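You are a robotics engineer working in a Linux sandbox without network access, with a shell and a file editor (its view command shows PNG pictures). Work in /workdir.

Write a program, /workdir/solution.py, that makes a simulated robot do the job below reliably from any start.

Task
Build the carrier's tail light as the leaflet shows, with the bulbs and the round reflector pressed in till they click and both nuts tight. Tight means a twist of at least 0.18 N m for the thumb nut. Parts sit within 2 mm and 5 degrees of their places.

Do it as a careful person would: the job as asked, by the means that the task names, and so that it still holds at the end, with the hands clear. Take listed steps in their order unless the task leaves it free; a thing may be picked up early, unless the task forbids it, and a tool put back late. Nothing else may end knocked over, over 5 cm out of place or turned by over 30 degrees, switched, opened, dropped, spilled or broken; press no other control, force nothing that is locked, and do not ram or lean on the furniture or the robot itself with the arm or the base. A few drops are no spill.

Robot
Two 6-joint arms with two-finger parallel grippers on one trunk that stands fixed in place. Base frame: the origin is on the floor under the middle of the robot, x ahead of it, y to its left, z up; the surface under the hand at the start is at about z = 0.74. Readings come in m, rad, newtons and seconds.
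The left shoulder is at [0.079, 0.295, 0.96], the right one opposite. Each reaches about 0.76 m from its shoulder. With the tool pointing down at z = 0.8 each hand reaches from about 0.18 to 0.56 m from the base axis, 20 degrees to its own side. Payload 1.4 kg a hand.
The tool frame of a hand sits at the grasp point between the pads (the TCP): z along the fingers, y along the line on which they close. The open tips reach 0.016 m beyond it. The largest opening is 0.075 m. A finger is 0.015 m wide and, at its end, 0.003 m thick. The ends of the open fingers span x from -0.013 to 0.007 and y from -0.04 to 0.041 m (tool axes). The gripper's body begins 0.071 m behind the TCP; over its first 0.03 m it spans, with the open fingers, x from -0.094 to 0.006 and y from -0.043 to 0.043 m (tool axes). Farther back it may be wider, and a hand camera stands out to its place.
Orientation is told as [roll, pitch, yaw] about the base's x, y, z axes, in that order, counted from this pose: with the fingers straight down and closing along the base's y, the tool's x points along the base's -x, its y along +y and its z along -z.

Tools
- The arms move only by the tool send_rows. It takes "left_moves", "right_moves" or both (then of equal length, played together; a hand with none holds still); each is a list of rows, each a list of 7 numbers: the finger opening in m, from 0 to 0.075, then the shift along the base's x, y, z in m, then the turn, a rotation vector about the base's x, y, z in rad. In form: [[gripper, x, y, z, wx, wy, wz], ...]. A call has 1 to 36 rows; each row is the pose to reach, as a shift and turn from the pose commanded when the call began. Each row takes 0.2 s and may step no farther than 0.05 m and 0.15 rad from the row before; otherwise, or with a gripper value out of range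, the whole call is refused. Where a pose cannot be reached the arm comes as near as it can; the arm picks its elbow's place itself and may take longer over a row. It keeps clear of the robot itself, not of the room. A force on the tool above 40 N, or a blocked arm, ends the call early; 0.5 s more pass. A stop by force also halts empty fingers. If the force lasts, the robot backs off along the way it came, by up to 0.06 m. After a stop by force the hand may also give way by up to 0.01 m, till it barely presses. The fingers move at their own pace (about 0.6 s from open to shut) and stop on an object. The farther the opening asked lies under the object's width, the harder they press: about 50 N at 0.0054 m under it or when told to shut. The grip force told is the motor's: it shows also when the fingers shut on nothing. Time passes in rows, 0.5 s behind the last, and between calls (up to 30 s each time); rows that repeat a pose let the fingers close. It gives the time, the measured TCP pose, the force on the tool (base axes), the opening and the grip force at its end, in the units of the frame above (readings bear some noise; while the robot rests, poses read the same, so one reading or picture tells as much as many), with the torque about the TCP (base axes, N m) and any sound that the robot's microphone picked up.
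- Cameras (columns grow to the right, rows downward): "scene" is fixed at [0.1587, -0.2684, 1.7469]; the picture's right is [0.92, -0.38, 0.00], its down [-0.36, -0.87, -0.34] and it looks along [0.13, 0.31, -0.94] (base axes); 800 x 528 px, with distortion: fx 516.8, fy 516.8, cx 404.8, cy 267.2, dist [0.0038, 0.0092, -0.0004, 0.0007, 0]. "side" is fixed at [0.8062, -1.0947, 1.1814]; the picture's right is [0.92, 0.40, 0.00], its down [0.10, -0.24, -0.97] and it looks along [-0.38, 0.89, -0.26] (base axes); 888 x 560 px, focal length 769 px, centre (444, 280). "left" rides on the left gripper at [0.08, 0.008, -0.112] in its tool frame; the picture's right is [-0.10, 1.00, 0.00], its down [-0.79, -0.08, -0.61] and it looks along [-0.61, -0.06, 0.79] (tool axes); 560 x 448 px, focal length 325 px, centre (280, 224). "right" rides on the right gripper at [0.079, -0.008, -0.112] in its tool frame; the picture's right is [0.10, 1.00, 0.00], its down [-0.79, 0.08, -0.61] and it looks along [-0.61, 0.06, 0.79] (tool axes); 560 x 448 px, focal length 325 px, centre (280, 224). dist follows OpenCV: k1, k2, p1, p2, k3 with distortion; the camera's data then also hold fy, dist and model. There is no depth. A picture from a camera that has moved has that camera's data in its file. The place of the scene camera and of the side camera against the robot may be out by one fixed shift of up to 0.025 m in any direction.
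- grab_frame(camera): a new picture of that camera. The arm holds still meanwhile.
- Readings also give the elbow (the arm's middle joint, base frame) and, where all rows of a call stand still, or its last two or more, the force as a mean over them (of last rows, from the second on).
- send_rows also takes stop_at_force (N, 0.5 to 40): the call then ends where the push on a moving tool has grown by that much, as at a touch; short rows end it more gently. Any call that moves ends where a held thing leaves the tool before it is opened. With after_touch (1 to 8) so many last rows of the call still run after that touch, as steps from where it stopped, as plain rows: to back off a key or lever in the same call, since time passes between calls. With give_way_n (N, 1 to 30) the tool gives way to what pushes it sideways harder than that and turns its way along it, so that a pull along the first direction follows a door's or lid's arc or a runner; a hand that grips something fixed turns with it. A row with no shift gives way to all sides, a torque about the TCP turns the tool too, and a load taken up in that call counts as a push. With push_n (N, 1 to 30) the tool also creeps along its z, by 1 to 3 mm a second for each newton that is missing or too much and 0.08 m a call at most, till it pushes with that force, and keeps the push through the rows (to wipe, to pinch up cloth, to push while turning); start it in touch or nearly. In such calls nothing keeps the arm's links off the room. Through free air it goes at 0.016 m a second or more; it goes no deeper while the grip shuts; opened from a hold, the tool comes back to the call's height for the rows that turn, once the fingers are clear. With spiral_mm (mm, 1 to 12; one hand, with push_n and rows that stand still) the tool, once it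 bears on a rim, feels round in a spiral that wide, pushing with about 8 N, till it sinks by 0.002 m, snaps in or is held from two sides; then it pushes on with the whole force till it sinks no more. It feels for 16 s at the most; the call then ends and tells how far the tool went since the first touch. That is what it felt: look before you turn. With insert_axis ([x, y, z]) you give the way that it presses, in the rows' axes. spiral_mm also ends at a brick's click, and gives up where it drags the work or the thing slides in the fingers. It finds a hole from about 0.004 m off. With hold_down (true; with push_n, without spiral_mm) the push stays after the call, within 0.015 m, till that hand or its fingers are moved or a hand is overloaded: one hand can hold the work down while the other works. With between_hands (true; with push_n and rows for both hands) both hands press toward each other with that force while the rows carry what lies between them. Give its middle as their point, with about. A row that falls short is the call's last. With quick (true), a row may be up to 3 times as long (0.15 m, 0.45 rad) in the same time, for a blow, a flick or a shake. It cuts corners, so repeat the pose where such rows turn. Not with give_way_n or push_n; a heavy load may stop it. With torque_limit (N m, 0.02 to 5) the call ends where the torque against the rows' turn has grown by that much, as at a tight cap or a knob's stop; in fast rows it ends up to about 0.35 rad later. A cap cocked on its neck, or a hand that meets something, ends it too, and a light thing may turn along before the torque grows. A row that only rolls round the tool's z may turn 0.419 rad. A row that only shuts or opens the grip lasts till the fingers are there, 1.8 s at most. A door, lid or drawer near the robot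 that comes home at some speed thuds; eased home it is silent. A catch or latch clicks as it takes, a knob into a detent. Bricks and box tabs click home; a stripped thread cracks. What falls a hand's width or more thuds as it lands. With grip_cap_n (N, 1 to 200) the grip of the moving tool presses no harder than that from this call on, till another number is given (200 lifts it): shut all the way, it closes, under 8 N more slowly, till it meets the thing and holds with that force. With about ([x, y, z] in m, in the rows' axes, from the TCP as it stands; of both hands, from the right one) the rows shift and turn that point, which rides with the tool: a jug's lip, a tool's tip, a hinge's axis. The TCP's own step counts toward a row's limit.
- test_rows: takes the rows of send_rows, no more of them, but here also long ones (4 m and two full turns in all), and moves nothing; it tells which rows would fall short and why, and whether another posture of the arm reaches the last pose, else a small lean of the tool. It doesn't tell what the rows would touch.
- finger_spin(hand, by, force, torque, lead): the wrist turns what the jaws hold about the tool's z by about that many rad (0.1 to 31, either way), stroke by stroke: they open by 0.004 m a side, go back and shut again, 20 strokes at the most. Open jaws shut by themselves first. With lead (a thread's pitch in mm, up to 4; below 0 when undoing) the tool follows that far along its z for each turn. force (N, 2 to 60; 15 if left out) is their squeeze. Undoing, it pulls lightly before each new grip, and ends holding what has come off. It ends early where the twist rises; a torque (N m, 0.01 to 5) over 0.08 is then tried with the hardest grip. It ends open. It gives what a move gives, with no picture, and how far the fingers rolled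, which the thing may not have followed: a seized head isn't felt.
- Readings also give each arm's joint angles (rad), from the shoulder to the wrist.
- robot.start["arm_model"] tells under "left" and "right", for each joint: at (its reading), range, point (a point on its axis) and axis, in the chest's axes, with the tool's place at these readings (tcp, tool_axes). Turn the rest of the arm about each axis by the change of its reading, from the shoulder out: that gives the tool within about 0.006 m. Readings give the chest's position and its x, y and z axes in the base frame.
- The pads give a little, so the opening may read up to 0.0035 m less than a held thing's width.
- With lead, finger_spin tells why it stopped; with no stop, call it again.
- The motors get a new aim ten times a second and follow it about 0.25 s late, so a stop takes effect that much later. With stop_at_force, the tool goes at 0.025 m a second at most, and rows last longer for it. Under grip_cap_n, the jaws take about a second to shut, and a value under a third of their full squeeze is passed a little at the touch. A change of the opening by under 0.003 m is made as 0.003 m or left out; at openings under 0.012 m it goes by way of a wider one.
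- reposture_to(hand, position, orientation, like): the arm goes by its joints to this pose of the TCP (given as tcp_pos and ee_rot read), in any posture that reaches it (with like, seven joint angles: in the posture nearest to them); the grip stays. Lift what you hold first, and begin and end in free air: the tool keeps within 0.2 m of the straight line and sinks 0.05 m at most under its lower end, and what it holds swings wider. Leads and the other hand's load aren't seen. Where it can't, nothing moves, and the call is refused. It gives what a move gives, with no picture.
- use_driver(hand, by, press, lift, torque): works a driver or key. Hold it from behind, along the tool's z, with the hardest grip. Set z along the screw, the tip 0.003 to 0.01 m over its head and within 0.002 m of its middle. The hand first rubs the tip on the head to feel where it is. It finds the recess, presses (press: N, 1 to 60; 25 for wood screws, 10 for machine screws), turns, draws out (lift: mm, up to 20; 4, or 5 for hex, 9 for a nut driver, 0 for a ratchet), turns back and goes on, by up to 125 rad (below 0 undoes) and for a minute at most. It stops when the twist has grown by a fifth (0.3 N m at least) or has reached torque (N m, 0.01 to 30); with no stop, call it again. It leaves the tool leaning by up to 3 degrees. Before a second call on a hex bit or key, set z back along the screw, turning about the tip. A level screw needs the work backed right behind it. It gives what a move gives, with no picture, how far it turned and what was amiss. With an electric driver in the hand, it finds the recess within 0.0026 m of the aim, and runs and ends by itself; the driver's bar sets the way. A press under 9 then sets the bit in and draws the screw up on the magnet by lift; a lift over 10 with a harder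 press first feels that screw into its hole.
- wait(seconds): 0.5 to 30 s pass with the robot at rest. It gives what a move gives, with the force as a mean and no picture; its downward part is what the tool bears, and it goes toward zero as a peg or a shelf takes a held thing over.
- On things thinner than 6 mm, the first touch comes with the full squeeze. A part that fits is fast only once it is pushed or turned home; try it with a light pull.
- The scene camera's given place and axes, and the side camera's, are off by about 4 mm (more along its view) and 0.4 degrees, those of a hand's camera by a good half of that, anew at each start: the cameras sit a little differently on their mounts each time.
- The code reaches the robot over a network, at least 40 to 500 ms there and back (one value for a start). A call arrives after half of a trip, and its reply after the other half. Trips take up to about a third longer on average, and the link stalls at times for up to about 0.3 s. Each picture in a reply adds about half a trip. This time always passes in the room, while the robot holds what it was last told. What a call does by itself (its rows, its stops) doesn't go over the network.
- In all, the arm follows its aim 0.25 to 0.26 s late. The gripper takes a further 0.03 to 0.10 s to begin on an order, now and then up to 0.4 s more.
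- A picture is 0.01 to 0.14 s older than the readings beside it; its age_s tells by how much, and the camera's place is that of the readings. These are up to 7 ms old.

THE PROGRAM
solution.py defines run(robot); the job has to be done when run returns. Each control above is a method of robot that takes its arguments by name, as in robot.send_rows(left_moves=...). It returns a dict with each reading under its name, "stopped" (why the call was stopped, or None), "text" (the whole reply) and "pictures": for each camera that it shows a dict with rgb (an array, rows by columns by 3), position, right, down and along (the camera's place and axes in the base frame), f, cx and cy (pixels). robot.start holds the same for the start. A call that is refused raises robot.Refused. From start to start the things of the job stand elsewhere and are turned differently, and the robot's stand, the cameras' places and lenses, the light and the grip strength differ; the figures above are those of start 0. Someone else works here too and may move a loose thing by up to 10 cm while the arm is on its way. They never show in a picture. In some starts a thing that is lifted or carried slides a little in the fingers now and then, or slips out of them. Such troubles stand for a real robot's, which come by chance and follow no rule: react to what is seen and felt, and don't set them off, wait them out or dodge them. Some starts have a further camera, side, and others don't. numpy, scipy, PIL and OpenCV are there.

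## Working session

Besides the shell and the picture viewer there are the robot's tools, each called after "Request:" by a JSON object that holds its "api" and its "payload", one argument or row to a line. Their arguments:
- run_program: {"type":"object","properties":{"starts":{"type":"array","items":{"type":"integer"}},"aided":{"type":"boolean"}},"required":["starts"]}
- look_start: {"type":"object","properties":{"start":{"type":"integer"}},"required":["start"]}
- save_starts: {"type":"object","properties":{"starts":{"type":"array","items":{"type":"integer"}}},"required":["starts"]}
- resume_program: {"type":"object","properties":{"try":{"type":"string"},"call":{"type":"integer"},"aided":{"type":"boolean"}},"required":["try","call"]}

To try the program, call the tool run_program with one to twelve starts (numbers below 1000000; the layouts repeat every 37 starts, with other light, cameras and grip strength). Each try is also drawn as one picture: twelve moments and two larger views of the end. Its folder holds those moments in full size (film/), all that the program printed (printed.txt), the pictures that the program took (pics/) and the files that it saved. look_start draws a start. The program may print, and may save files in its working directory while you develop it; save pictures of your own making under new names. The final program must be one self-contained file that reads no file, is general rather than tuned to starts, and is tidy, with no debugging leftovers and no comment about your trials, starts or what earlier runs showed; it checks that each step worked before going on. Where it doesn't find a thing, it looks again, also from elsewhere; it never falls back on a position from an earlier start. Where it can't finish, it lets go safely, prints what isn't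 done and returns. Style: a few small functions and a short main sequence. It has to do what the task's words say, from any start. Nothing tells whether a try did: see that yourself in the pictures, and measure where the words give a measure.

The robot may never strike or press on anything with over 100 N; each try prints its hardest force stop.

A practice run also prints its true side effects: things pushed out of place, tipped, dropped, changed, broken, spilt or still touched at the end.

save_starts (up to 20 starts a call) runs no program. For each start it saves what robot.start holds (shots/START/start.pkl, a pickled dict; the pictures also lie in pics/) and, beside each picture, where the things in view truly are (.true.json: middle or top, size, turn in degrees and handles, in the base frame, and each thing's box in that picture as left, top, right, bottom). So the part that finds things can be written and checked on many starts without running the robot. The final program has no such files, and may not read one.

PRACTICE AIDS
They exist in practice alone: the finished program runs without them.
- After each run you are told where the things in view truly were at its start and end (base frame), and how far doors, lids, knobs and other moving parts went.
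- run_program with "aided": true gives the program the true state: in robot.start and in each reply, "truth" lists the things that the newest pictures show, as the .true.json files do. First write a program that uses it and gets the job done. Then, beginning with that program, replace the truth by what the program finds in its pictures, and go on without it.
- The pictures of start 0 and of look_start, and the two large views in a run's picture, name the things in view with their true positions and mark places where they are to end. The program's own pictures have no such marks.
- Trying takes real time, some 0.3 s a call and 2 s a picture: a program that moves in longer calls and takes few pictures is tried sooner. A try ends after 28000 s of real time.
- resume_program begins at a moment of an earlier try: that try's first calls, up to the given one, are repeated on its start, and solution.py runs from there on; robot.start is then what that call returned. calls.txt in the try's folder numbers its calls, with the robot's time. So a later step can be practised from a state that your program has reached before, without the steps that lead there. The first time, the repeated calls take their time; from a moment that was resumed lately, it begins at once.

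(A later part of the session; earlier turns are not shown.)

```bash
cd /workdir && wc -l src/*.py && ls
```

```text
  121 src/a_geometry.py
  273 src/b_models.py
  209 src/c_vision.py
  195 src/d_finding.py
  227 src/e_arm.py
  169 src/f_bench.py
  173 src/g_planning.py
  211 src/h_skills.py
  137 src/i_job.py
 1715 total
__pycache__
ba.py
build.py
ck
dev
dv.py
f.sh
kin.py
lags.txt
pics
py
runs
shots
show.py
sm.sh
snap.sh
snaps
solution.py
src
start0
tmp
trace.txt
tt.sh
util.py
views
```

```bash
cd /workdir && cat src/e_arm.py src/f_bench.py
```

```text
from d_finding import *


# ------------------------------------------------------------------ one arm, calibrated as it goes

WIDE = 0.075
# How the true joint angles differ from their readings: joint, cause, expected size and its spread (mrad).
JOINT_ERRORS = [(1, 'zero', 3, 4), (2, 'zero', 1.5, 3), (3, 'zero', 0, 45), (4, 'zero', 0, 35), (5, 'zero', 0, 45),
                (1, 'load', 1.0, 0.3), (2, 'load', 1.4, 0.4), (3, 'load', 5.7, 1.5), (4, 'load', 0.6, 0.4),
                (3, 'slack', 2.3, 0.8), (4, 'slack', 2.8, 0.8), (3, 'angle', -0.8, 1), (4, 'angle', -2.3, 1),
                (0, 'way', -1.9, 0.5), (4, 'way', -1, 0.4), *((joint, 'here', 0, 1.2) for joint in range(6))]
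FIRST_DOUBT = np.diag(np.r_[18, 18, 6, 6, 8, 15, 2.5, 2.5, 3, 3, 3, 3, [error[3] for error in JOINT_ERRORS]] * MM) ** 2
JOINT_NOISE = np.array([0.9, 0.6, 0.6, 0.7, 0.7, 0.7]) * MM
FRICTION = np.array([3.0, 6.0, 6.0, 3.5, 2.5, 3.0]) * MM
STRETCH = np.array([0, 0.5, 1, 0.5, 0, 0])  # changes the reach alone
GIVE = np.array([12.5, 13.5, 14, 105, 101, 100]) * MM  # rad for each N m on a joint


class Trouble(Exception):
    """A step did not go as meant."""


class Arm:
    """Knows where its tool truly is. Its unknowns (the place of its shoulder, its camera's mount,
    the errors of its joints) are learnt from each picture of the board by a Kalman filter."""

    def __init__(self, robot, name):
        self.robot, self.name, self.side = robot, name, SIDES[name]
        self.base = np.eye(4)
        self.reply, self.opening = robot.start, WIDE
        self.mount = inverse(self.reading()) @ camera_pose(robot.start['pictures'][name])
        self.errors = np.r_[0, 0, 0, 0, -20, 0, np.zeros(6), [error[2] for error in JOINT_ERRORS]] * MM
        self.doubt = FIRST_DOUBT
        self.q = self.aim = joints(self.reading(), self.side)
        self.way, self.sounds = np.zeros(6), []

    def read(self, what):
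        return np.array(self.reply[f'{self.name}_{what}'])

    def reading(self):
        roll, pitch, yaw = self.read('ee_rot')
        return shift(self.read('tcp_pos')) @ turn(Z, yaw) @ turn(Y, pitch) @ turn(X, roll) @ DOWN

    def _causes(self, q):
        """How much each of the joint errors turns each joint."""
        poses = links(q, self.side)
        places, axes = poses[:6, :3, 3], np.einsum('kij,kj->ki', poses[:6, :3, :3], JOINT_AXES)
        masses = [(1, 1.0, places[1:3].mean(0)), (2, 0.8, places[2:4].mean(0)), (3, 0.4, places[4]),
                  (5, 0.8, carry(poses[6], np.array([-0.044, 0, -0.11]))[0])]
        load = sum(dot(np.cross(at - places, -9.8 * kg * Z), axes) * (np.arange(6) <= link) for link, kg, at in masses)
        causes = dict(zero=np.ones(6), here=np.ones(6), load=load, slack=np.tanh(10 * load), angle=q, way=self.way)
        return np.array([np.eye(6)[joint] * causes[cause][joint] for joint, cause, _, _ in JOINT_ERRORS]).T

    def _stand(self):
        shoulder = shift(SHOULDER * [1, self.side, 1])
        return nudge(self.base @ shoulder, self.errors[:6]) @ inverse(shoulder)

    def _fold(self, q):
        """A nearly straight arm falls short of its readings, the more the larger its wrist's errors are:
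        it reaches as far as with an elbow bend of hypot(bend, fold / bend)."""
        wrist, swing, roll = self.errors[14:17]
        return abs(1.8 * wrist * np.cos(q[..., 0]) + (1.1 * swing - 0.4 * roll) * np.sin(q[..., 0]))

    def _links(self, q=None):
        q = self.q if q is None else q
        bend = np.maximum(q[..., 2], 0.1)
        short = np.multiply.outer(np.hypot(bend, self._fold(q) / bend) - bend, STRETCH)
        return self._stand() @ links(q + short + self._causes(q.reshape(-1, 6)[-1]) @ self.errors[12:], self.side)

    def tool(self, q=None):
        """Where the tool truly is, now or at these joint readings."""
        return self._links(q)[6]

    def camera(self):
        """The camera's pose in the tool's frame."""
        return nudge(self.mount, self.errors[6:12])

    def solve(self, tools):
        """The joint readings at which the tool has these poses; for many at once, to a degree or so."""
        true = joints(inverse(self._stand()) @ tools, self.side)
        q = true - self._causes(self.q) @ self.errors[12:]
        if q.ndim == 1:
            q = true - self._causes(q) @ self.errors[12:]
        square, fold = q[..., 2] ** 2 / 2, self._fold(q)
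        bend = np.sqrt(np.maximum(square + np.sqrt(np.maximum(square ** 2 - fold ** 2, 0)), fold))
        return q + np.multiply.outer(bend - q[..., 2], STRETCH)

    def freedom(self, q):
        """For rows of joint readings, how far (rad) they keep from the joints' ends, from full stretch and,
        by a like measure, from the robot's body."""
        bend = q[:, 2] - self._fold(q) / np.maximum(q[:, 2], 0.01)
        freedom = np.minimum(np.minimum(q - JOINT_MIN, JOINT_MAX - q).min(1), 0.15 * (bend - 0.14))
        freedom[freedom > 0] = np.minimum(freedom[freedom > 0], 8 * (body_gap(q[freedom > 0], self.side) - 5 * MM))
        return freedom

    def look(self, solids, held=None):
        """A picture with its camera's true pose; view.located tells whether the board confirmed it."""
        poses = self._links()
        tool, prior = poses[6], poses[6] @ self.camera()
        view = View(self.robot.grab_frame(camera=self.name)['pictures'][self.name], prior)
        width = self.read('grip_width')
        for points in (finger_points(width, 1), finger_points(width, -1), BODY_POINTS + 10 * MM * Z):
            view.blot(view.open, carry(tool, points), 5)
        past_hand = view.open.copy()
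        if held:
            view.blot(view.open, held.at(tool @ held.pose).lines(view.eye)[0], 5)

        def spins(axes, about):
            return np.c_[np.cross(axes, view.eye - about), axes].T

        by_joint = spins(np.einsum('kij,kj->ki', poses[:6, :3, :3], JOINT_AXES), poses[:6, :3, 3])
        by_mount = np.kron(np.eye(2), tool[:3, :3])
        effect = np.c_[np.eye(6)[:, :3], spins(np.eye(3), poses[0, :3, 3]), by_mount, by_joint @ self._causes(self.q)]
        noise = (by_joint * JOINT_NOISE ** 2) @ by_joint.T + doubt_of(0.3, 0.05)
        for known in (self.doubt, self.doubt + 0.15 * FIRST_DOUBT):
            doubt = effect @ known @ effect.T + noise
            spread = locate_camera(view, doubt, solids)
            view.located = spread is not None
            if view.located:
                gain = known @ effect.T @ inverse(doubt)
                self.errors = self.errors + gain @ between(prior, view.pose)
                self.doubt = known - gain @ (doubt - spread) @ gain.T
                break
        view.open, view.tool = past_hand, view.pose @ inverse(self.camera())
        return view

    def note(self, reply):
        """Takes in the readings after a call."""
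        self.reply, before = reply, self.q
        self.sounds += [line for line in reply['text'].splitlines() if 'heard' in line]
        self.q = joints(self.reading(), self.side)
        self.way = np.clip(self.way + (self.q - before) / (3 * MM), -1, 1)
        kept = np.r_[np.ones(len(self.errors) - 6), np.full(6, np.exp(-abs(self.q - before).max() / 0.3))]
        self.errors, self.doubt = kept * self.errors, np.outer(kept, kept) * self.doubt + (1 - kept ** 2) * FIRST_DOUBT
        stretch = np.diff(ramp(np.array([before[2], self.q[2]]), 0.95, 0.3))
        outward = 1.5 * MM * stretch * np.array([np.cos(self.q[0]), np.sin(self.q[0])])
        self.doubt[:2, :2] += np.outer(outward, outward)  # the readings of a stretched arm are less true
        return reply

    def send(self, path, **options):
        """Aims the joints at each row of path in turn."""
        aims = [self.aim]
        for q in path:
            step = between(*links(np.array([aims[-1], q]), self.side)[6])
            aims += [*np.linspace(aims[-1], q, int(max(norm(step[:3]) / 0.047, norm(step[3:]) / 0.14)) + 2)[1:]]
        for first in range(0, len(aims) - 1, 36):
            now, *poses = links(np.array(aims[first:first + 37]), self.side)[6]
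            rows = [[self.opening, *map(float, between(now, pose))] for pose in poses]
            reply = self.note(self.robot.send_rows(**{f'{self.name}_moves': rows}, **options))
            self.aim = aims[first + len(rows)]
            if reply['stopped'] or 'out of reach' in reply['text']:
                self.aim = self.q
                raise Trouble(reply['stopped'] or 'a pose was out of reach')

    def follow(self, stops, pace=1.0, lead=0.0):
        """Takes the joints through the stops, aiming a little ahead of them against friction."""
        stops = np.array([self.q, *stops])
        dense = np.vstack([np.linspace(a, b, 12, endpoint=False) for a, b in zip(stops, stops[1:])] + [stops[-1]])
        tools = links(dense, self.side)[6]
        steps = np.array([between(a, b) for a, b in zip(tools, tools[1:])])
        sizes = [norm(steps[:, :3]) / 0.04, norm(steps[:, 3:]) / 0.125, abs(np.diff(dense, axis=0)).max(1) / 0.14]
        rows = np.r_[0, np.cumsum(np.max(sizes, 0) / pace + 1e-9)]
        marks = np.linspace(0, rows[-1], int(rows[-1]) + 2)
        path = np.array([np.interp(marks, rows, joint) for joint in dense.T]).T
        ways = np.clip(self.way + np.diff(path, axis=0) * len(path) / (3 * MM), -1, 1)
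        self.send(path[1:] + FRICTION * ways + lead)

    def fly(self, stops):
        """Follows the stops through free air and comes to rest, where the joints lie close to their aim."""
        self.follow(stops)
        for _ in range(4):
            before = self.q
            if abs(self.aim - before).max() > 0.025:
                self.note(self.robot.wait(seconds=0.5))
            if abs(self.q - before).max() < 0.004:
                break
        self.aim = self.q + np.clip(self.aim - self.q, -1.5 * FRICTION, 1.5 * FRICTION)

    def slide(self, step, pace=0.12):
        """Shifts the tool slowly in a straight line."""
        lead = np.clip(self.aim - self.q - FRICTION * self.way, -1.5 * FRICTION, 1.5 * FRICTION)
        self.follow([self.solve(shift(step * part) @ self.tool()) for part in (0.5, 1)], pace, lead)

    def _levers(self, points):
        """How points of the hand shift as each joint turns."""
        poses = self._links()
        axes = np.einsum('kij,kj->ki', poses[:6, :3, :3], JOINT_AXES)
        return np.cross(axes[:, None], carry(poses[6], points) - poses[:6, None, :3, 3])

    def height(self, points, targets):
        return (carry(self.tool(), points) - targets)[:, 2].mean()

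    def centre(self, points, targets):
        """Brings points of the hand right over their targets, by the wrist alone, which has the least friction."""
        for _ in range(6):
            miss = (targets - carry(self.tool(), points))[:, :2]
            if norm(miss).max() < 0.5 * MM + 0.03 * max(self.height(points, targets) - 6 * MM, 0):
                break
            step = np.r_[0, 0, 0, np.linalg.lstsq(self._levers(points)[3:, :, :2].reshape(3, -1).T, miss.ravel())[0]]
            slack = np.sign(step) * np.maximum(FRICTION - np.sign(step) * (self.aim - self.q), 0)
            self.send([self.aim + (abs(step) > MM) * (0.7 * slack + np.clip(0.9 * step, -0.04, 0.04))])

    def approach(self, points, targets):
        """Lowers points of the hand to their targets in short steps, centring them after each.
        Gives the height at which they stay over the targets."""
        stalls = 0
        for steps_left in range(10, -1, -1):
            self.centre(points, targets)
            height = self.height(points, targets)
            if -3 * MM < height < 1.5 * MM or stalls > 1 or not steps_left:
                return height
            self.slide(-(height - 0.5 * MM) / np.ceil(abs(height) / (12 * MM)) * Z)
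            stalls += self.height(points, targets) > height - MM

    def press(self, tool, point, force):
        """Lets a point of the hand push down with this force, without drifting from that pose."""
        aim = self.solve(tool) - GIVE * self._levers(point)[:, 0, 2] * force
        self.send([*np.linspace(self.aim, aim, int(abs(aim - self.aim).max() / 0.025) + 2)[1:], aim])

    def relax(self):
        """Stops pushing on what the hand touches."""
        self.send([self.q + np.clip(self.aim - self.q, -FRICTION / 2, FRICTION / 2)])

    def grip(self, opening, **options):
        self.opening = float(np.clip(opening, 0, WIDE))
        self.send([self.aim] * 2, **options)
        return float(self.read('grip_width'))
from e_arm import *


# ------------------------------------------------------------------ the bench: what stands where, and moving about it

SURE = {'lens': 0.45, 'reflector': 0.45, 'nut': 0.27, 'bulb': 0.36, 'cup': 0.25, 'bezel': 0.33}


class Bench:
    def __init__(self, robot):
        self.robot = robot
        self.arms = [Arm(robot, name) for name in SIDES]
        self.arm = self.held = self.grasp = None
        self.parts, self.room, self.snags = [], list(FURNITURE), []

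    def start(self):
        """Clears the fixed camera's view and finds the board and the leaflet in it."""
        for arm in self.arms:
            arm.fly([self.home(arm)])
        scene = self.robot.grab_frame(camera='scene')['pictures']['scene']
        base = find_board(scene)
        for arm in self.arms:
            arm.base = base
        view = View(scene, base @ camera_pose(scene))
        locate_camera(view, doubt_of(5, 0.5), FIXTURE_SOLIDS)
        leaflet = find_flat('leaflet', [view], np.arange(0.12, 0.34, 0.004), np.arange(-0.16, 0.16, 0.004), 0.746,
                            np.arange(-24, 25, 1.5))
        self.room += [leaflet.solid(), [*base[:2, 3], *TRUNK_CORNER[:2], np.arctan2(*base[1::-1, 0]), 0, TRUNK_CORNER[2], 0]]
        self.parts = [Part('bezel', shift(BEZEL_REST))]

    def home(self, arm):
        return joints(shift([0.26, 0.47 * arm.side, 0.99]) @ turn(Z, 0.5 * arm.side) @ DOWN, arm.side)

    def solids(self, without=None):
        return np.array([*FIXTURE_SOLIDS, *(part.solid() for part in self.parts if part is not without)])

    def clearance(self, tools, balls, without=None):
        """For each tool pose, the least distance (up to 25 mm) from the balls that ride with it to anything else."""
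        if len(tools) > 1000:
            return np.concatenate([self.clearance(half, balls, without) for half in np.array_split(tools, 2)])
        points = carry(tools, balls[:, :3])
        gaps = np.full(points.shape[:-1], 0.025, np.float32)
        x, y, z = np.moveaxis(points, -1, 0).astype(np.float32, order='C')
        radii = np.broadcast_to(balls[:, 3].astype(np.float32), x.shape)
        for solid in np.array([*self.room, *self.solids(without)], np.float32):
            reach, top = norm(solid[2:4]) + solid[5] + 0.025, solid[6] + solid[2] * solid[7] + 0.025
            near = (z - radii < top) & (np.maximum(abs(x - solid[0]), abs(y - solid[1])) - radii < reach)
            gaps[near] = np.minimum(gaps[near], distance(points[near], solid[None])[:, 0] - radii[near])
        return gaps.min(-1)

    def holding(self):
        """The held part where it now is."""
        return self.held.at(self.arm.tool() @ self.held.pose)

    def use(self, arm):
        """Makes this the arm at work, once the other is out of its way."""
        if self.arm not in (arm, None):
            self.travel(self.arm.tool(self.home(self.arm)))
        self.arm = arm

    def travel(self, goal):
        """Takes the tool to goal through free air, over whatever is in the way."""
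        arm, here, options = self.arm, self.arm.tool(), []
        balls = np.vstack([hand_balls(arm.read('grip_width'))] + [part.balls() for part in [self.held] if part])
        ends = np.minimum(self.clearance(np.array([here, goal]), balls) - MM, 22 * MM)

        def detour(tool, height, out):
            outward = unit((tool[:3, 3] - carry(arm.base, SHOULDER * [1, arm.side, 1])[0]) * [1, 1, 0])
            rise = max(height - tool[2, 3], 0)
            tools = shift(rise * Z + np.outer(out - rise * np.array([0, 0.3, -0.3, 0.6, -0.6, 1, 1.5]), outward)) @ tool
            usable = (arm.freedom(arm.solve(tools)) > 0) & (self.clearance(tools, balls) >= ends.min())
            return [tools[usable.argmax()]] if (rise or out) and usable.any() else []

        for out, height in itertools.product((0, 0.05, 0.1), (0, 0.84, 0.87, 0.91, 0.96, 1.02)):
            stops = [arm.solve(tool) for tool in (*detour(here, height, out), *detour(goal, height, out), goal)]
            path = np.vstack([np.linspace(a, b, 20) for a, b in zip([arm.q, *stops], stops)])
            tools, gaps = arm.tool(path), body_gap(path, arm.side)
            points = carry(tools, balls[::9, :3])
            away = norm(points[:, None] - points[[0, -1]]).max(2)
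            need = (ends + (22 * MM - ends) * ramp(away, 0.03, 0.1)).min(1)
            spare = min((self.clearance(tools, balls) - need).min(), 0.3 * (gaps.min() - min(*gaps[[0, -1]], 9 * MM) + MM))
            options.append((spare, stops))
            if spare >= 0:
                break
        arm.fly(max(options, key=lambda option: option[0])[1])

    def look(self):
        """A view from the hand at work; a second one, after a pause, if the board's edges don't fit the first."""
        solids = self.solids()
        solids[len(FIXTURE_SOLIDS):, 5:7] += [[0 if part.seated else 4 * MM] for part in self.parts]
        view = self.arm.look(solids, self.held)
        if not view.located and len(view.found) > 60:
            self.arm.note(self.robot.wait(seconds=1))
            view = self.arm.look(solids, self.held)
        return view

    def look_at(self, point, away, arms=None, unlike=None):
        """A view of the point from about that far, as steep as an arm can get it, or from another side
        than the view unlike."""
        leans = itertools.product(np.arange(-180, 180, 15), (-30, -15, 0, 15, 30, 45), (-20, 0, 20))
        attitudes = np.array([turn(Z, a * DEG) @ turn(Y, -b * DEG) @ turn(X, c * DEG) @ DOWN for a, b, c in leans])
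        balls, options = np.vstack([hand_balls(WIDE), hand_balls(0)[:18]]), []
        for arm, extra in itertools.product(arms or self.arms, (0, 0.04, 0.1)):
            aim = carry(arm.camera(), (away + extra) * Z - 0.75 * (away + extra - 0.2) * Y)[0]
            tools = shift(point) @ attitudes @ shift(-aim)
            q, sight = arm.solve(tools), unit((tools @ arm.camera())[:, :3, 3] - point)
            cost = angle(sight, Z) + 0.2 * abs(q - arm.q).max(1) + 0.1 * abs(q[:, 5]) + 0.25 * (arm is not self.arm)
            cost += 0.5 * ramp(q[:, 2], 0.9, 0.4)
            if unlike:
                cost += 3 * np.maximum(0.55 - angle(sight, unit(unlike.eye - point)), 0)
            usable = np.flatnonzero(arm.freedom(q) > 0.045)
            usable = usable[self.clearance(tools[usable], balls) > 20 * MM]
            options += [(cost[k] + 8 * extra, arm, tools[k]) for k in usable]
        if not options:
            return None
        _, arm, tool = min(options, key=lambda option: option[0])
        self.use(arm)
        self.travel(tool)
        if arm.opening < WIDE:
            arm.grip(WIDE)
        return self.look()

    def survey(self, aside=0.0):
        """Views of the whole bench, each place in two or more."""
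        views = []
        for arm in self.arms:
            places = [(-0.06, 0.1), (-0.18, 0.1), (-0.18, 0.31), (-0.06, 0.33), (0.06, 0.31), (0.18, 0.29),
                      (0.18, 0.1), (0.06, 0.1), (-0.06, 0.1)]
            views += [self.look_at(np.array([x + aside, (y - aside) * arm.side, BOARD]), 0.33, [arm]) for x, y in places][1:]
        return [view for view in views if view and view.located]

    def places(self):
        """Where on the board and the table round it a loose part may lie."""
        places = grid(np.arange(-0.25, 0.32, 0.003), np.arange(-0.44, 0.44, 0.003), 0)
        places[:, 2] = ground(places)
        for solid in np.array([*self.room, *self.solids()])[:, None]:
            places = places[distance(places + 0.012 * Z, solid)[:, 0] > MM]
        return places

    def examine(self, part):
        """Whether two close views show the part about there. If so, its pose is put right."""
        views = []
        for point in part.marks + part.middle - part.pose[:3, 3]:
            first = self.look_at(point, 0.2)
            views += filter(None, [first, first and self.look_at(point, 0.2, [self.arm], first)])
        score, seen = identify(part, views, self.solids(part))
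        if score > SURE[part.kind]:
            part.pose = seen.pose
        return score > SURE[part.kind]

    def missing(self, kind, colour):
        return max(KIT[kind, colour][0] - sum((part.kind, part.colour) == (kind, colour) for part in self.parts), 0)

    def take_stock(self, views, places):
        """Adds to the known parts those missing ones that the views show, after a closer look where in doubt."""
        for sort in filter(lambda sort: self.missing(*sort), KIT):
            for score, part in search(*sort, places, views, self.parts, 3 * self.missing(*sort) + 4):
                if self.missing(*sort) and (score > SURE[part.kind] + 0.1 or self.examine(part)) and apart(part, self.parts):
                    self.parts.append(part)

    def find_missing(self, near=None):
        """Looks for the parts whose places aren't known: round a place, if one is given, and then all over."""
        if near is not None:
            views = [self.look_at(np.r_[near[:2], BOARD] + 0.06 * aside, 0.3) for aside in (X, Y, -X, -Y)]
            places = self.places()
            self.take_stock(list(filter(None, views)), places[norm((places - near)[:, :2]) < 0.15])
        for aside in (0, 0.035):
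            if any(self.missing(*sort) for sort in KIT):
                self.take_stock(self.survey(aside), self.places())
```

```bash
cd /workdir && cat src/g_planning.py src/h_skills.py
```

```text
from f_bench import *


# ------------------------------------------------------------------ choosing how to hold a part, and with which arm

# Where the fingers take each kind: the height along its axis and its width there.
WAISTS = {'cup': (18.5, 36.6), 'bulb': (27.5, 18.6), 'lens': (38, 45.4), 'nut': (14.5, 24.4), 'reflector': (13.5, 40),
          'bezel': (5, 58)}
# The tilts (degrees) at which a part falls back upright when let go, and those at which it stays lying.
SET_DOWN = {'cup': ((0, 7.5, 15), (72,)), 'bulb': ((0, 5, 10), (90,)), 'lens': ((0, 7.5, 15), (93,)),
            'nut': ((0, 7.5, 15), (90,)), 'reflector': ((0,), (25,)), 'bezel': ((0,), ())}
# How far over its seat a part is clear of all that it goes over or into, where it meets the close fit,
# and where it rests until it is pressed or screwed home (mm).
ENTRIES = {'cup': (12, 11.4, 0), 'bulb': (22, 11.4, 1), 'lens': (29, 6, 0), 'bezel': (46, 45, 0), 'nut': (12, 12, 6),
           'reflector': (12, 8, 1)}
# Where on the pads a part may be held (x and z in mm), and the cost of being so near their edges.
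PAD_SPOTS = (-1, 7.5, 0.03), (-1, 10, 0.18), (-1, 12.5, 0.33), (3.5, 13, 2), (-2.5, 13, 2)
HOVER, GAP = 30 * MM, 2.5 * MM


@dataclass
class Holds:
    """The ways to hold one kind of part: its pose in the hand, the width between the fingers, the hand's
    lean against its axis, and a cost for being less firm."""
    poses: np.ndarray
    widths: np.ndarray
    leans: np.ndarray
    costs: np.ndarray


@lru_cache
def holds(kind):
    waist, width = np.array(WAISTS[kind]) * MM
    grips = [(shift(-waist * Z), width, range(-180, 180, 5), 0)]
    if kind == 'bezel':  # across it, or by a web between two of its holes
        grips = [(turn(Z, np.pi / 2) @ shift([0, along, -waist]), width, range(-30, 31, 5), 15 * abs(along))
                 for along in np.arange(-3, 4) * 0.028]
        grips += [(shift([0, web, -6 * MM]), 11 * MM, range(-45, 46, 5), 1 + 15 * abs(web))
                  for web in (SOCKETS[1:] + SOCKETS[:-1]) / 2]
    if kind == 'bulb':  # by its ends
        grips += [(turn(X, cant * DEG) @ shift(-18 * MM * Z), 36 * MM, range(0, 180, 10), 1) for cant in (-90, 90)]
    if kind == 'nut':  # upside down, or aslant across its head
        grips += [(shift(-10.5 * MM * Z), width, range(120, 241, 5), 0)]
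        grips += [(turn(X, cant * DEG) @ shift(-waist * Z), 26.6 * MM, range(-50, 51, 5), 4) for cant in (-30, 30)]
    rows = [(shift(np.array([x, 0, z]) * MM) @ DOWN @ turn(Y, lean * DEG) @ grip, width, lean * DEG, cost + extra)
            for grip, width, leans, cost in grips for lean in leans for x, z, extra in PAD_SPOTS]
    return Holds(*map(np.array, zip(*rows)))


def stances(poses, hold, spins):
    """The poses of the tool at so many spins round the part, with the part so in the hand."""
    return poses[..., None, :, :] @ turn(Z, np.arange(spins) * 2 * np.pi / spins) @ inverse(hold)[..., None, :, :]


def room_at(bench, tools, width, part):
    """The room that the hand has at these poses, when it is just open."""
    balls = hand_balls(width + 2 * GAP)
    balls[:, 3] += 0.03 * norm(balls[:, :3] - 16 * MM * Z)
    return bench.clearance(tools, balls, part)


def hover_height(kind, over_seat):
    return (ENTRIES[kind][0] * over_seat + 14) * MM


def efforts(bench, part, tools, widths, rise=HOVER):
    """How awkward each of the tool poses is for each arm; infinite where it can't be had."""
    costs, downward = np.full((2, *tools.shape[:-2]), np.inf), tools[..., 2, 2] < -0.45
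    for side, arm in enumerate(bench.arms):
        q, above = arm.solve(tools[downward]), arm.solve(shift(rise * Z) @ tools[downward])
        slack, bend = np.minimum(arm.freedom(q), arm.freedom(above)), np.minimum(q[:, 2], above[:, 2])
        cost = 0.3 * ramp(slack, 0.15, 0.02) + 3 * ramp(slack, 0.07, 0) + 1.5 * ramp(bend, 0.9, 0.2) ** 2
        costs[side, downward] = np.where(slack > 0, cost + 0.05 * abs(q[:, 5]) + 0.2 * q[:, 4] ** 2, np.inf)
    for width in set(widths):
        usable = np.isfinite(costs).any(0) & (widths == width)[:, None]
        room = room_at(bench, tools[usable], width, part)
        costs[:, usable] += np.where(room > -2 * MM, ramp(room, 8 * MM, 0) ** 2 + 8 * ramp(room, 1.5 * MM, -2 * MM) ** 2, np.inf)
    for snag in bench.snags:
        costs += 3 * (norm(tools[..., :3, 3] - snag[:3, 3]) < 0.05) * ramp(dot(tools[..., :3, 0], snag[:3, 0]), 0.8, 0.95)
    return costs


def spins_of(part):
    return 2 if part.kind == 'bezel' else 36


def free_spots(bench, part, count=5):
    """Roomy, level places on the board, well apart."""
    long, spots = part.kind == 'bezel', []
    places = grid(np.arange(-0.16, 0.115, 0.01), np.arange(-0.3, 0.301, 0.01), BOARD)
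    places = places[abs(places[:, 1]) < BOARD_Y - 0.19 * long]
    spine = places[:, None] + np.outer(np.linspace(-0.16, 0.16, 9) if long else 0, Y) + 0.5 * MM * Z
    room = distance(spine, np.array([*bench.room[1:], *bench.solids(part)[1:]])).min((1, 2))
    need = Bezel.width / 2 if long else max(part.shape.radius, 0.018)
    merit = np.where(room > need + 6 * MM, np.minimum(room, 0.06) - 0.03 * norm(places[:, :2]), 0)
    while len(spots) < count and merit.max() > 0:
        spots.append(places[merit.argmax()])
        merit[norm(places - spots[-1]) < 0.09] = 0
    return spots


def lay_downs(part, spot):
    """The poses in which the part may be let go at the spot, by tilt and heading."""
    headings = [0] if part.kind == 'bezel' else np.arange(0, 360, 20) * DEG
    return np.array([[resting(part.kind, spot, tilt * DEG, heading).pose for heading in headings]
                     for tilt in sum(SET_DOWN[part.kind], ())])


def stopovers(bench, part):
    """Where the part may be set down to be taken anew. For each way of lying there: the poses that lead
    to it, the cost of putting it in each with each arm and hold, and that of taking it again."""
    ways, righting = holds(part.kind), SET_DOWN[part.kind][0]
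    for spot in free_spots(bench, part):
        poses = lay_downs(part, spot)
        costs = efforts(bench, part, stances(poses[:, :, None], ways.poses, 2), ways.widths).min(-1)
        upright = costs[:, :len(righting)] + np.array(righting)[:, None, None] / 12
        yield np.concatenate(poses[:len(righting)]), np.concatenate(upright.swapaxes(0, 1), 1), costs[:, 0].min(1)
        for k, heading in itertools.product(range(len(righting), len(poses)), range(poses.shape[1])):
            yield poses[k, [heading]], costs[:, k, [heading]], costs[:, k, heading]


@dataclass
class Plan:
    cost: float
    arm: Arm
    hold: np.ndarray
    width: float
    tool: np.ndarray
    goal: Part


def picking(bench, part):
    """For each arm and hold, the cost of taking the part and the best pose of the tool for it."""
    ways = holds(part.kind)
    tools = stances(part.pose, ways.poses, spins_of(part))
    costs = efforts(bench, part, tools, ways.widths)
    return costs.min(-1) + ways.costs, tools[np.arange(len(tools)), costs.argmin(-1)]


def in_the_way(bench, part):
    """A loose part that makes this one much harder to take, or None."""
    others = [other for other in bench.parts if other is not part and not other.seated and other.kind != 'bezel']
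    rest, hemmed_in = copy(bench), picking(bench, part)[0].min()
    for other in sorted(others, key=lambda other: norm(other.middle - part.middle))[:3 * (hemmed_in > 4)]:
        rest.parts = [kept for kept in rest.parts if kept is not other]
        if picking(rest, part)[0].min() < hemmed_in - 3:
            return other


def seating(bench, part, seat):
    """For each arm and hold, the cost of putting the part into the seat."""
    ways = holds(part.kind)
    tools = stances(seat.pose, ways.poses, spins_of(part))
    costs = efforts(bench, part, tools, ways.widths, hover_height(part.kind, True)).min(-1)
    square = ways.leans ** 2 * {'nut': 20, 'bulb': 6}.get(part.kind, 3)
    return costs + square + 2 * seat.mishaps + np.where(ways.widths == ways.widths[0], 0, np.inf)


def plan(bench, part, seats):
    """How to take the part to one of the seats or, if that is awkward, to a place from where it goes
    better. With no seats: how to take it out of the way."""
    ways, (taking, tools) = holds(part.kind), picking(bench, part)
    onward, goals = np.full(taking.shape, np.inf), np.full(taking.shape, part)
    for seat in seats:
        costs = seating(bench, part, seat)
        goals[costs < onward], onward = seat, np.minimum(costs, onward)
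    stops = list(stopovers(bench, part)) if (taking + onward).min() > 2.5 else []
    for poses, putting, retaking in stops * 3:
        by_stop = putting.min(1) + 1.5 + (retaking + ways.costs + (onward if seats else 0)).min()
        for side, k in np.argwhere(by_stop < onward):
            onward[side, k], goals[side, k] = by_stop[side, k], part.at(poses[putting[side, :, k].argmin()])
    side, k = np.unravel_index((taking + onward).argmin(), onward.shape)
    return Plan((taking + onward)[side, k], bench.arms[side], ways.poses[k], ways.widths[k], tools[side, k], goals[side, k])
from g_planning import *


# ------------------------------------------------------------------ taking, setting down and seating a part

GRIPS = {'cup': 45, 'bulb': 40, 'lens': 25, 'nut': 40, 'reflector': 40, 'bezel': 200}
PADS, TIPS = 12 * MM * Z, 16 * MM * Z
NUT_OPENING, ENOUGH_TWIST = 32.5 * MM, 0.28


def opening_at(bench, tool, width, part=None):
    return min(width + 2 * GAP + np.clip(room_at(bench, tool[None], width, part)[0], -1.5 * MM, 9 * MM), WIDE)


def in_hand(bench, mm=0.6, degrees=2, slide_mm=8):
    """Looks where the held part sits between the fingers, in whose plane it may have shifted, turned or slid down."""
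    view, solids, options = bench.look(), bench.solids(), []
    across = view.tool[:3, 1]
    plane = frame(0 * X, unit(across * across[2] - Z), across)[:3, :3]
    axes = np.kron(np.eye(2), plane)
    for slid in range(0, slide_mm + 1, 2):
        doubt = doubt_of(np.array([0.5, mm, 1 if slid else mm]), np.array([degrees + slid / 3, 0.6, 1]))
        guess = bench.held.at(shift(slid * MM * plane[:, 2]) @ view.tool @ bench.held.pose)
        seen = fit_part(guess, [view], axes @ doubt @ axes.T, solids, (3, 2, 2))
        options.append((likeness(seen, [view], solids=solids)[0][0] - 0.03 * np.sqrt(slid), seen))
    bench.held.pose = inverse(view.tool) @ max(options, key=lambda option: option[0])[1].pose
    return view


def take(bench, part, way):
    arm = way.arm
    bench.use(arm)
    arm.grip(opening := opening_at(bench, way.tool, way.width, part))
    bench.travel(shift(HOVER * Z) @ way.tool)
    view, solids = bench.look(), bench.solids(part)
    seen = fit_part(part, [view], doubt_of(np.array([1.5, 1.5, 0.3]), 0.7), solids)
    in_sight = len(shown(seen.lines(view.eye), view, solids)[0]) > 15
    if in_sight and likeness(seen, [view], solids=solids)[0] < 0.4 * SURE[part.kind]:
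        raise Trouble(f'the {part.kind} is not where it was')
    if arm.approach(PADS, carry(way.tool, PADS) + seen.middle - part.middle) > 4 * MM:
        raise Trouble(f'the fingers met something over the {part.kind}')
    if abs(arm.grip(0, grip_cap_n=GRIPS[part.kind]) - way.width + MM) > 4 * MM:
        arm.grip(opening)
        raise Trouble(f'the fingers missed the {part.kind}')
    bench.parts.remove(part)
    bench.held, bench.grasp = seen.at(inverse(arm.tool()) @ seen.pose), way
    bench.held.pose[1, 3] -= carry(bench.held.pose @ inverse(part.pose) @ way.tool, PADS)[0, 1]
    arm.slide(max(HOVER, hover_height(part.kind, part.near_seat)) * Z, 0.3)
    in_hand(bench)


def carrying(bench, poses, rise):
    """The poses of the tool that put the held part in each of these poses, and how awkward they are."""
    arm, tools = bench.arm, stances(poses, bench.held.pose, spins_of(bench.held))
    costs = efforts(bench, bench.held, tools, np.full(len(poses), bench.grasp.width), rise)[bench.arms.index(arm)]
    if not np.isfinite(costs).any():
        raise Trouble(f'the {bench.held.kind} sits wrong in the hand')
    return tools, costs + 0.1 * abs(arm.solve(tools) - arm.q).max(-1)


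def hover(bench, goal):
    """Carries the held part to just over the goal, set as it is to lie there. Gives the places for its marks."""
    height = hover_height(goal.kind, goal.seated)
    for _ in range(3):
        tools, costs = carrying(bench, goal.pose[None], height)
        bench.travel(shift(height * Z) @ tools[0, costs.argmin()])
        in_hand(bench)
        if angle(bench.holding().axis, goal.axis) < 2.5 * DEG:
            break
    return goal.marks[norm(goal.marks - bench.holding().marks[0]).argsort()]


def let_go(bench):
    bench.arm.relax()
    bench.parts.append(bench.holding())
    bench.held = None
    width = max(bench.grasp.width, bench.arm.read('grip_width'))
    bench.arm.grip(opening_at(bench, bench.arm.tool(), width, bench.parts[-1]))
    bench.arm.slide(HOVER * Z, 0.3)


def touch_down(bench, places):
    """Lowers the held part straight on until it rests; gives how far over its place that is."""
    arm, marks = bench.arm, bench.held.marks
    height = arm.height(marks, places)
    for _ in range(12):
        arm.slide(-np.clip(height + 3 * MM, 2 * MM, 10 * MM) * Z)
        before, height = height, arm.height(marks, places)
        if not 1.5 * MM < height < before - MM:
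            break
    return height


def set_down(bench, goal):
    places = hover(bench, goal)
    bench.arm.approach(bench.held.marks, places + 4 * MM * Z)
    if touch_down(bench, places) > 10 * MM and bench.held.mishaps < 3:
        raise Trouble(f'the {goal.kind} met something on its way down')
    let_go(bench)


def put_aside(bench):
    """Sets the held part down wherever that goes best, or else back where it was taken from."""
    poses = np.reshape([lay_downs(bench.held, spot)[:, ::2] for spot in free_spots(bench, bench.held)], (-1, 4, 4))
    try:
        costs = carrying(bench, poses, HOVER)[1].min(1) + 1 - poses[:, 2, 2]
        set_down(bench, bench.held.at(poses[costs.argmin()]))
    except Trouble:
        if bench.held:
            bench.travel(shift(HOVER * Z) @ bench.grasp.tool)
            touch_down(bench, carry(bench.grasp.tool, bench.held.marks))
            let_go(bench)


def insert(bench, seat):
    """Lowers the held part into its seat, aiming a little aside if it catches on the rim."""
    arm, places, (_, mouth, rest) = bench.arm, hover(bench, seat), np.outer(ENTRIES[seat.kind], MM * Z)
    for aside in (0 * X, X, Y, -X, -Y):
        if arm.approach(bench.held.marks, places + mouth + 4 * MM * Z) > 8 * MM:
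            break
        in_hand(bench, 0.3, 0.5, 0)
        for _ in range(3):
            arm.centre(bench.held.marks, places + mouth + 1.2 * MM * aside)
            arm.slide(-5 * MM * Z)
            if arm.height(bench.held.marks, places + mouth) < -3.5 * MM:
                if touch_down(bench, places + rest) < 7 * MM:
                    return let_go(bench)
                break
        arm.slide((7 * MM - arm.height(bench.held.marks, places + mouth)) * Z)
    seat.mishaps += 1
    raise Trouble(f'the {seat.kind} does not go into its seat')


# ------------------------------------------------------------------ making a seated part fast

def clicked(bench):
    """Whether one more click has been heard than the parts made fast so far account for."""
    clicks = sum('snap' in sound for arm in bench.arms for sound in arm.sounds)
    return clicks > sum(part.seated and part.kind in ('bulb', 'reflector') for part in bench.parts)


def press_home(bench, part):
    """Presses on the part with the shut fingertips until it clicks."""
    top, leans = carry(part.pose, part.shape.height * Z), np.arange(-20, 21, 5) * DEG
    tools = stances(shift(top[0]), shift(TIPS) @ DOWN @ turn(Y, leans), 36)
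    costs = efforts(bench, part, tools, 0 * leans) + 6 * leans[:, None] ** 2
    side, *best = np.unravel_index(costs.argmin(), costs.shape)
    arm, tool = bench.arms[side], tools[tuple(best)]
    bench.use(arm)
    arm.grip(0)
    bench.travel(shift(15 * MM * Z) @ tool)
    bench.look()
    arm.approach(TIPS, top + 4 * MM * Z)
    tool = shift((top - carry(arm.tool(), TIPS))[0]) @ arm.tool()
    for force in (4, 10, 16, 22, 28, 34):
        arm.press(tool, TIPS, force)
        if clicked(bench) or norm(carry(arm.tool(), TIPS) - top) > 9 * MM:
            break
    arm.press(tool, TIPS, 0)
    arm.slide(HOVER * Z, 0.3)
    if not clicked(bench):
        if force <= 10:  # the tips met nothing there
            bench.parts.remove(part)
        raise Trouble(f'the {part.kind} did not click')


def stroke_of(bench, nut, seat):
    """The arm that can turn the nut farthest in one go, and the poses of its tool on the way, clockwise."""
    tools = stances(seat.pose, shift([-MM, 0, 10 * MM]) @ DOWN @ shift(-16 * MM * Z), 72)[::-1]
    costs = efforts(bench, nut, tools[:, None], np.full(72, NUT_OPENING - 2 * GAP), 15 * MM)[..., 0]
    runs = [(arm, list(run)) for arm, cost in zip(bench.arms, costs)
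            for usable, run in itertools.groupby(np.arange(144) % 72, lambda k: cost[k] < 2) if usable]
    arm, run = max(runs, key=lambda option: len(option[1]), default=(None, []))
    if len(run) < 6:
        raise Trouble('there is no room to turn the nut')
    return arm, tools[run]


def tighten(arm, tools):
    """Turns slowly with the hardest grip. Gives the twist that was held over two steps."""
    arm.grip(0, grip_cap_n=200)
    lead, twists = arm.aim - arm.solve(tools[0]), [0, 0]
    for tool in tools[1:14]:
        arm.send([arm.solve(tool) + lead])
        twists.append(arm.read('ft_torque')[2])
        if min(twists[-2:]) > 1.2 * ENOUGH_TWIST:
            break
    arm.grip(NUT_OPENING)
    return np.minimum(twists[1:], twists[:-1]).max()


def screw_down(bench, nut, seat):
    """Runs the nut down with a light grip, which slips when it is home, and then tightens it."""
    arm, tools = stroke_of(bench, nut, seat)
    bench.use(arm)
    arm.grip(NUT_OPENING)
    bench.travel(shift(HOVER * Z) @ tools[0])
    bench.look()
    arm.approach(PADS, carry(tools[0], PADS))
    turns = max(nut.pose[2, 3] - seat.pose[2, 3], 0) / THREAD_PITCH + 1.5
    for _ in range(int(turns * 72 / (len(tools) - 1))):
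        arm.grip(0, grip_cap_n=12)
        arm.follow([arm.solve(tool) for tool in tools[1:]])
        arm.grip(NUT_OPENING)
        arm.fly([arm.solve(tool) for tool in tools[::-1]])
    arm.approach(PADS, carry(tools[0], PADS))
    twist = tighten(arm, tools)
    arm.slide(HOVER * Z, 0.3)
    if not bench.examine(nut) or nut.pose[2, 3] > seat.pose[2, 3] + 3 * MM or twist < ENOUGH_TWIST:
        raise Trouble('the nut is not tight yet')
    print(f'nut tightened with {twist:.2f} N m')
```

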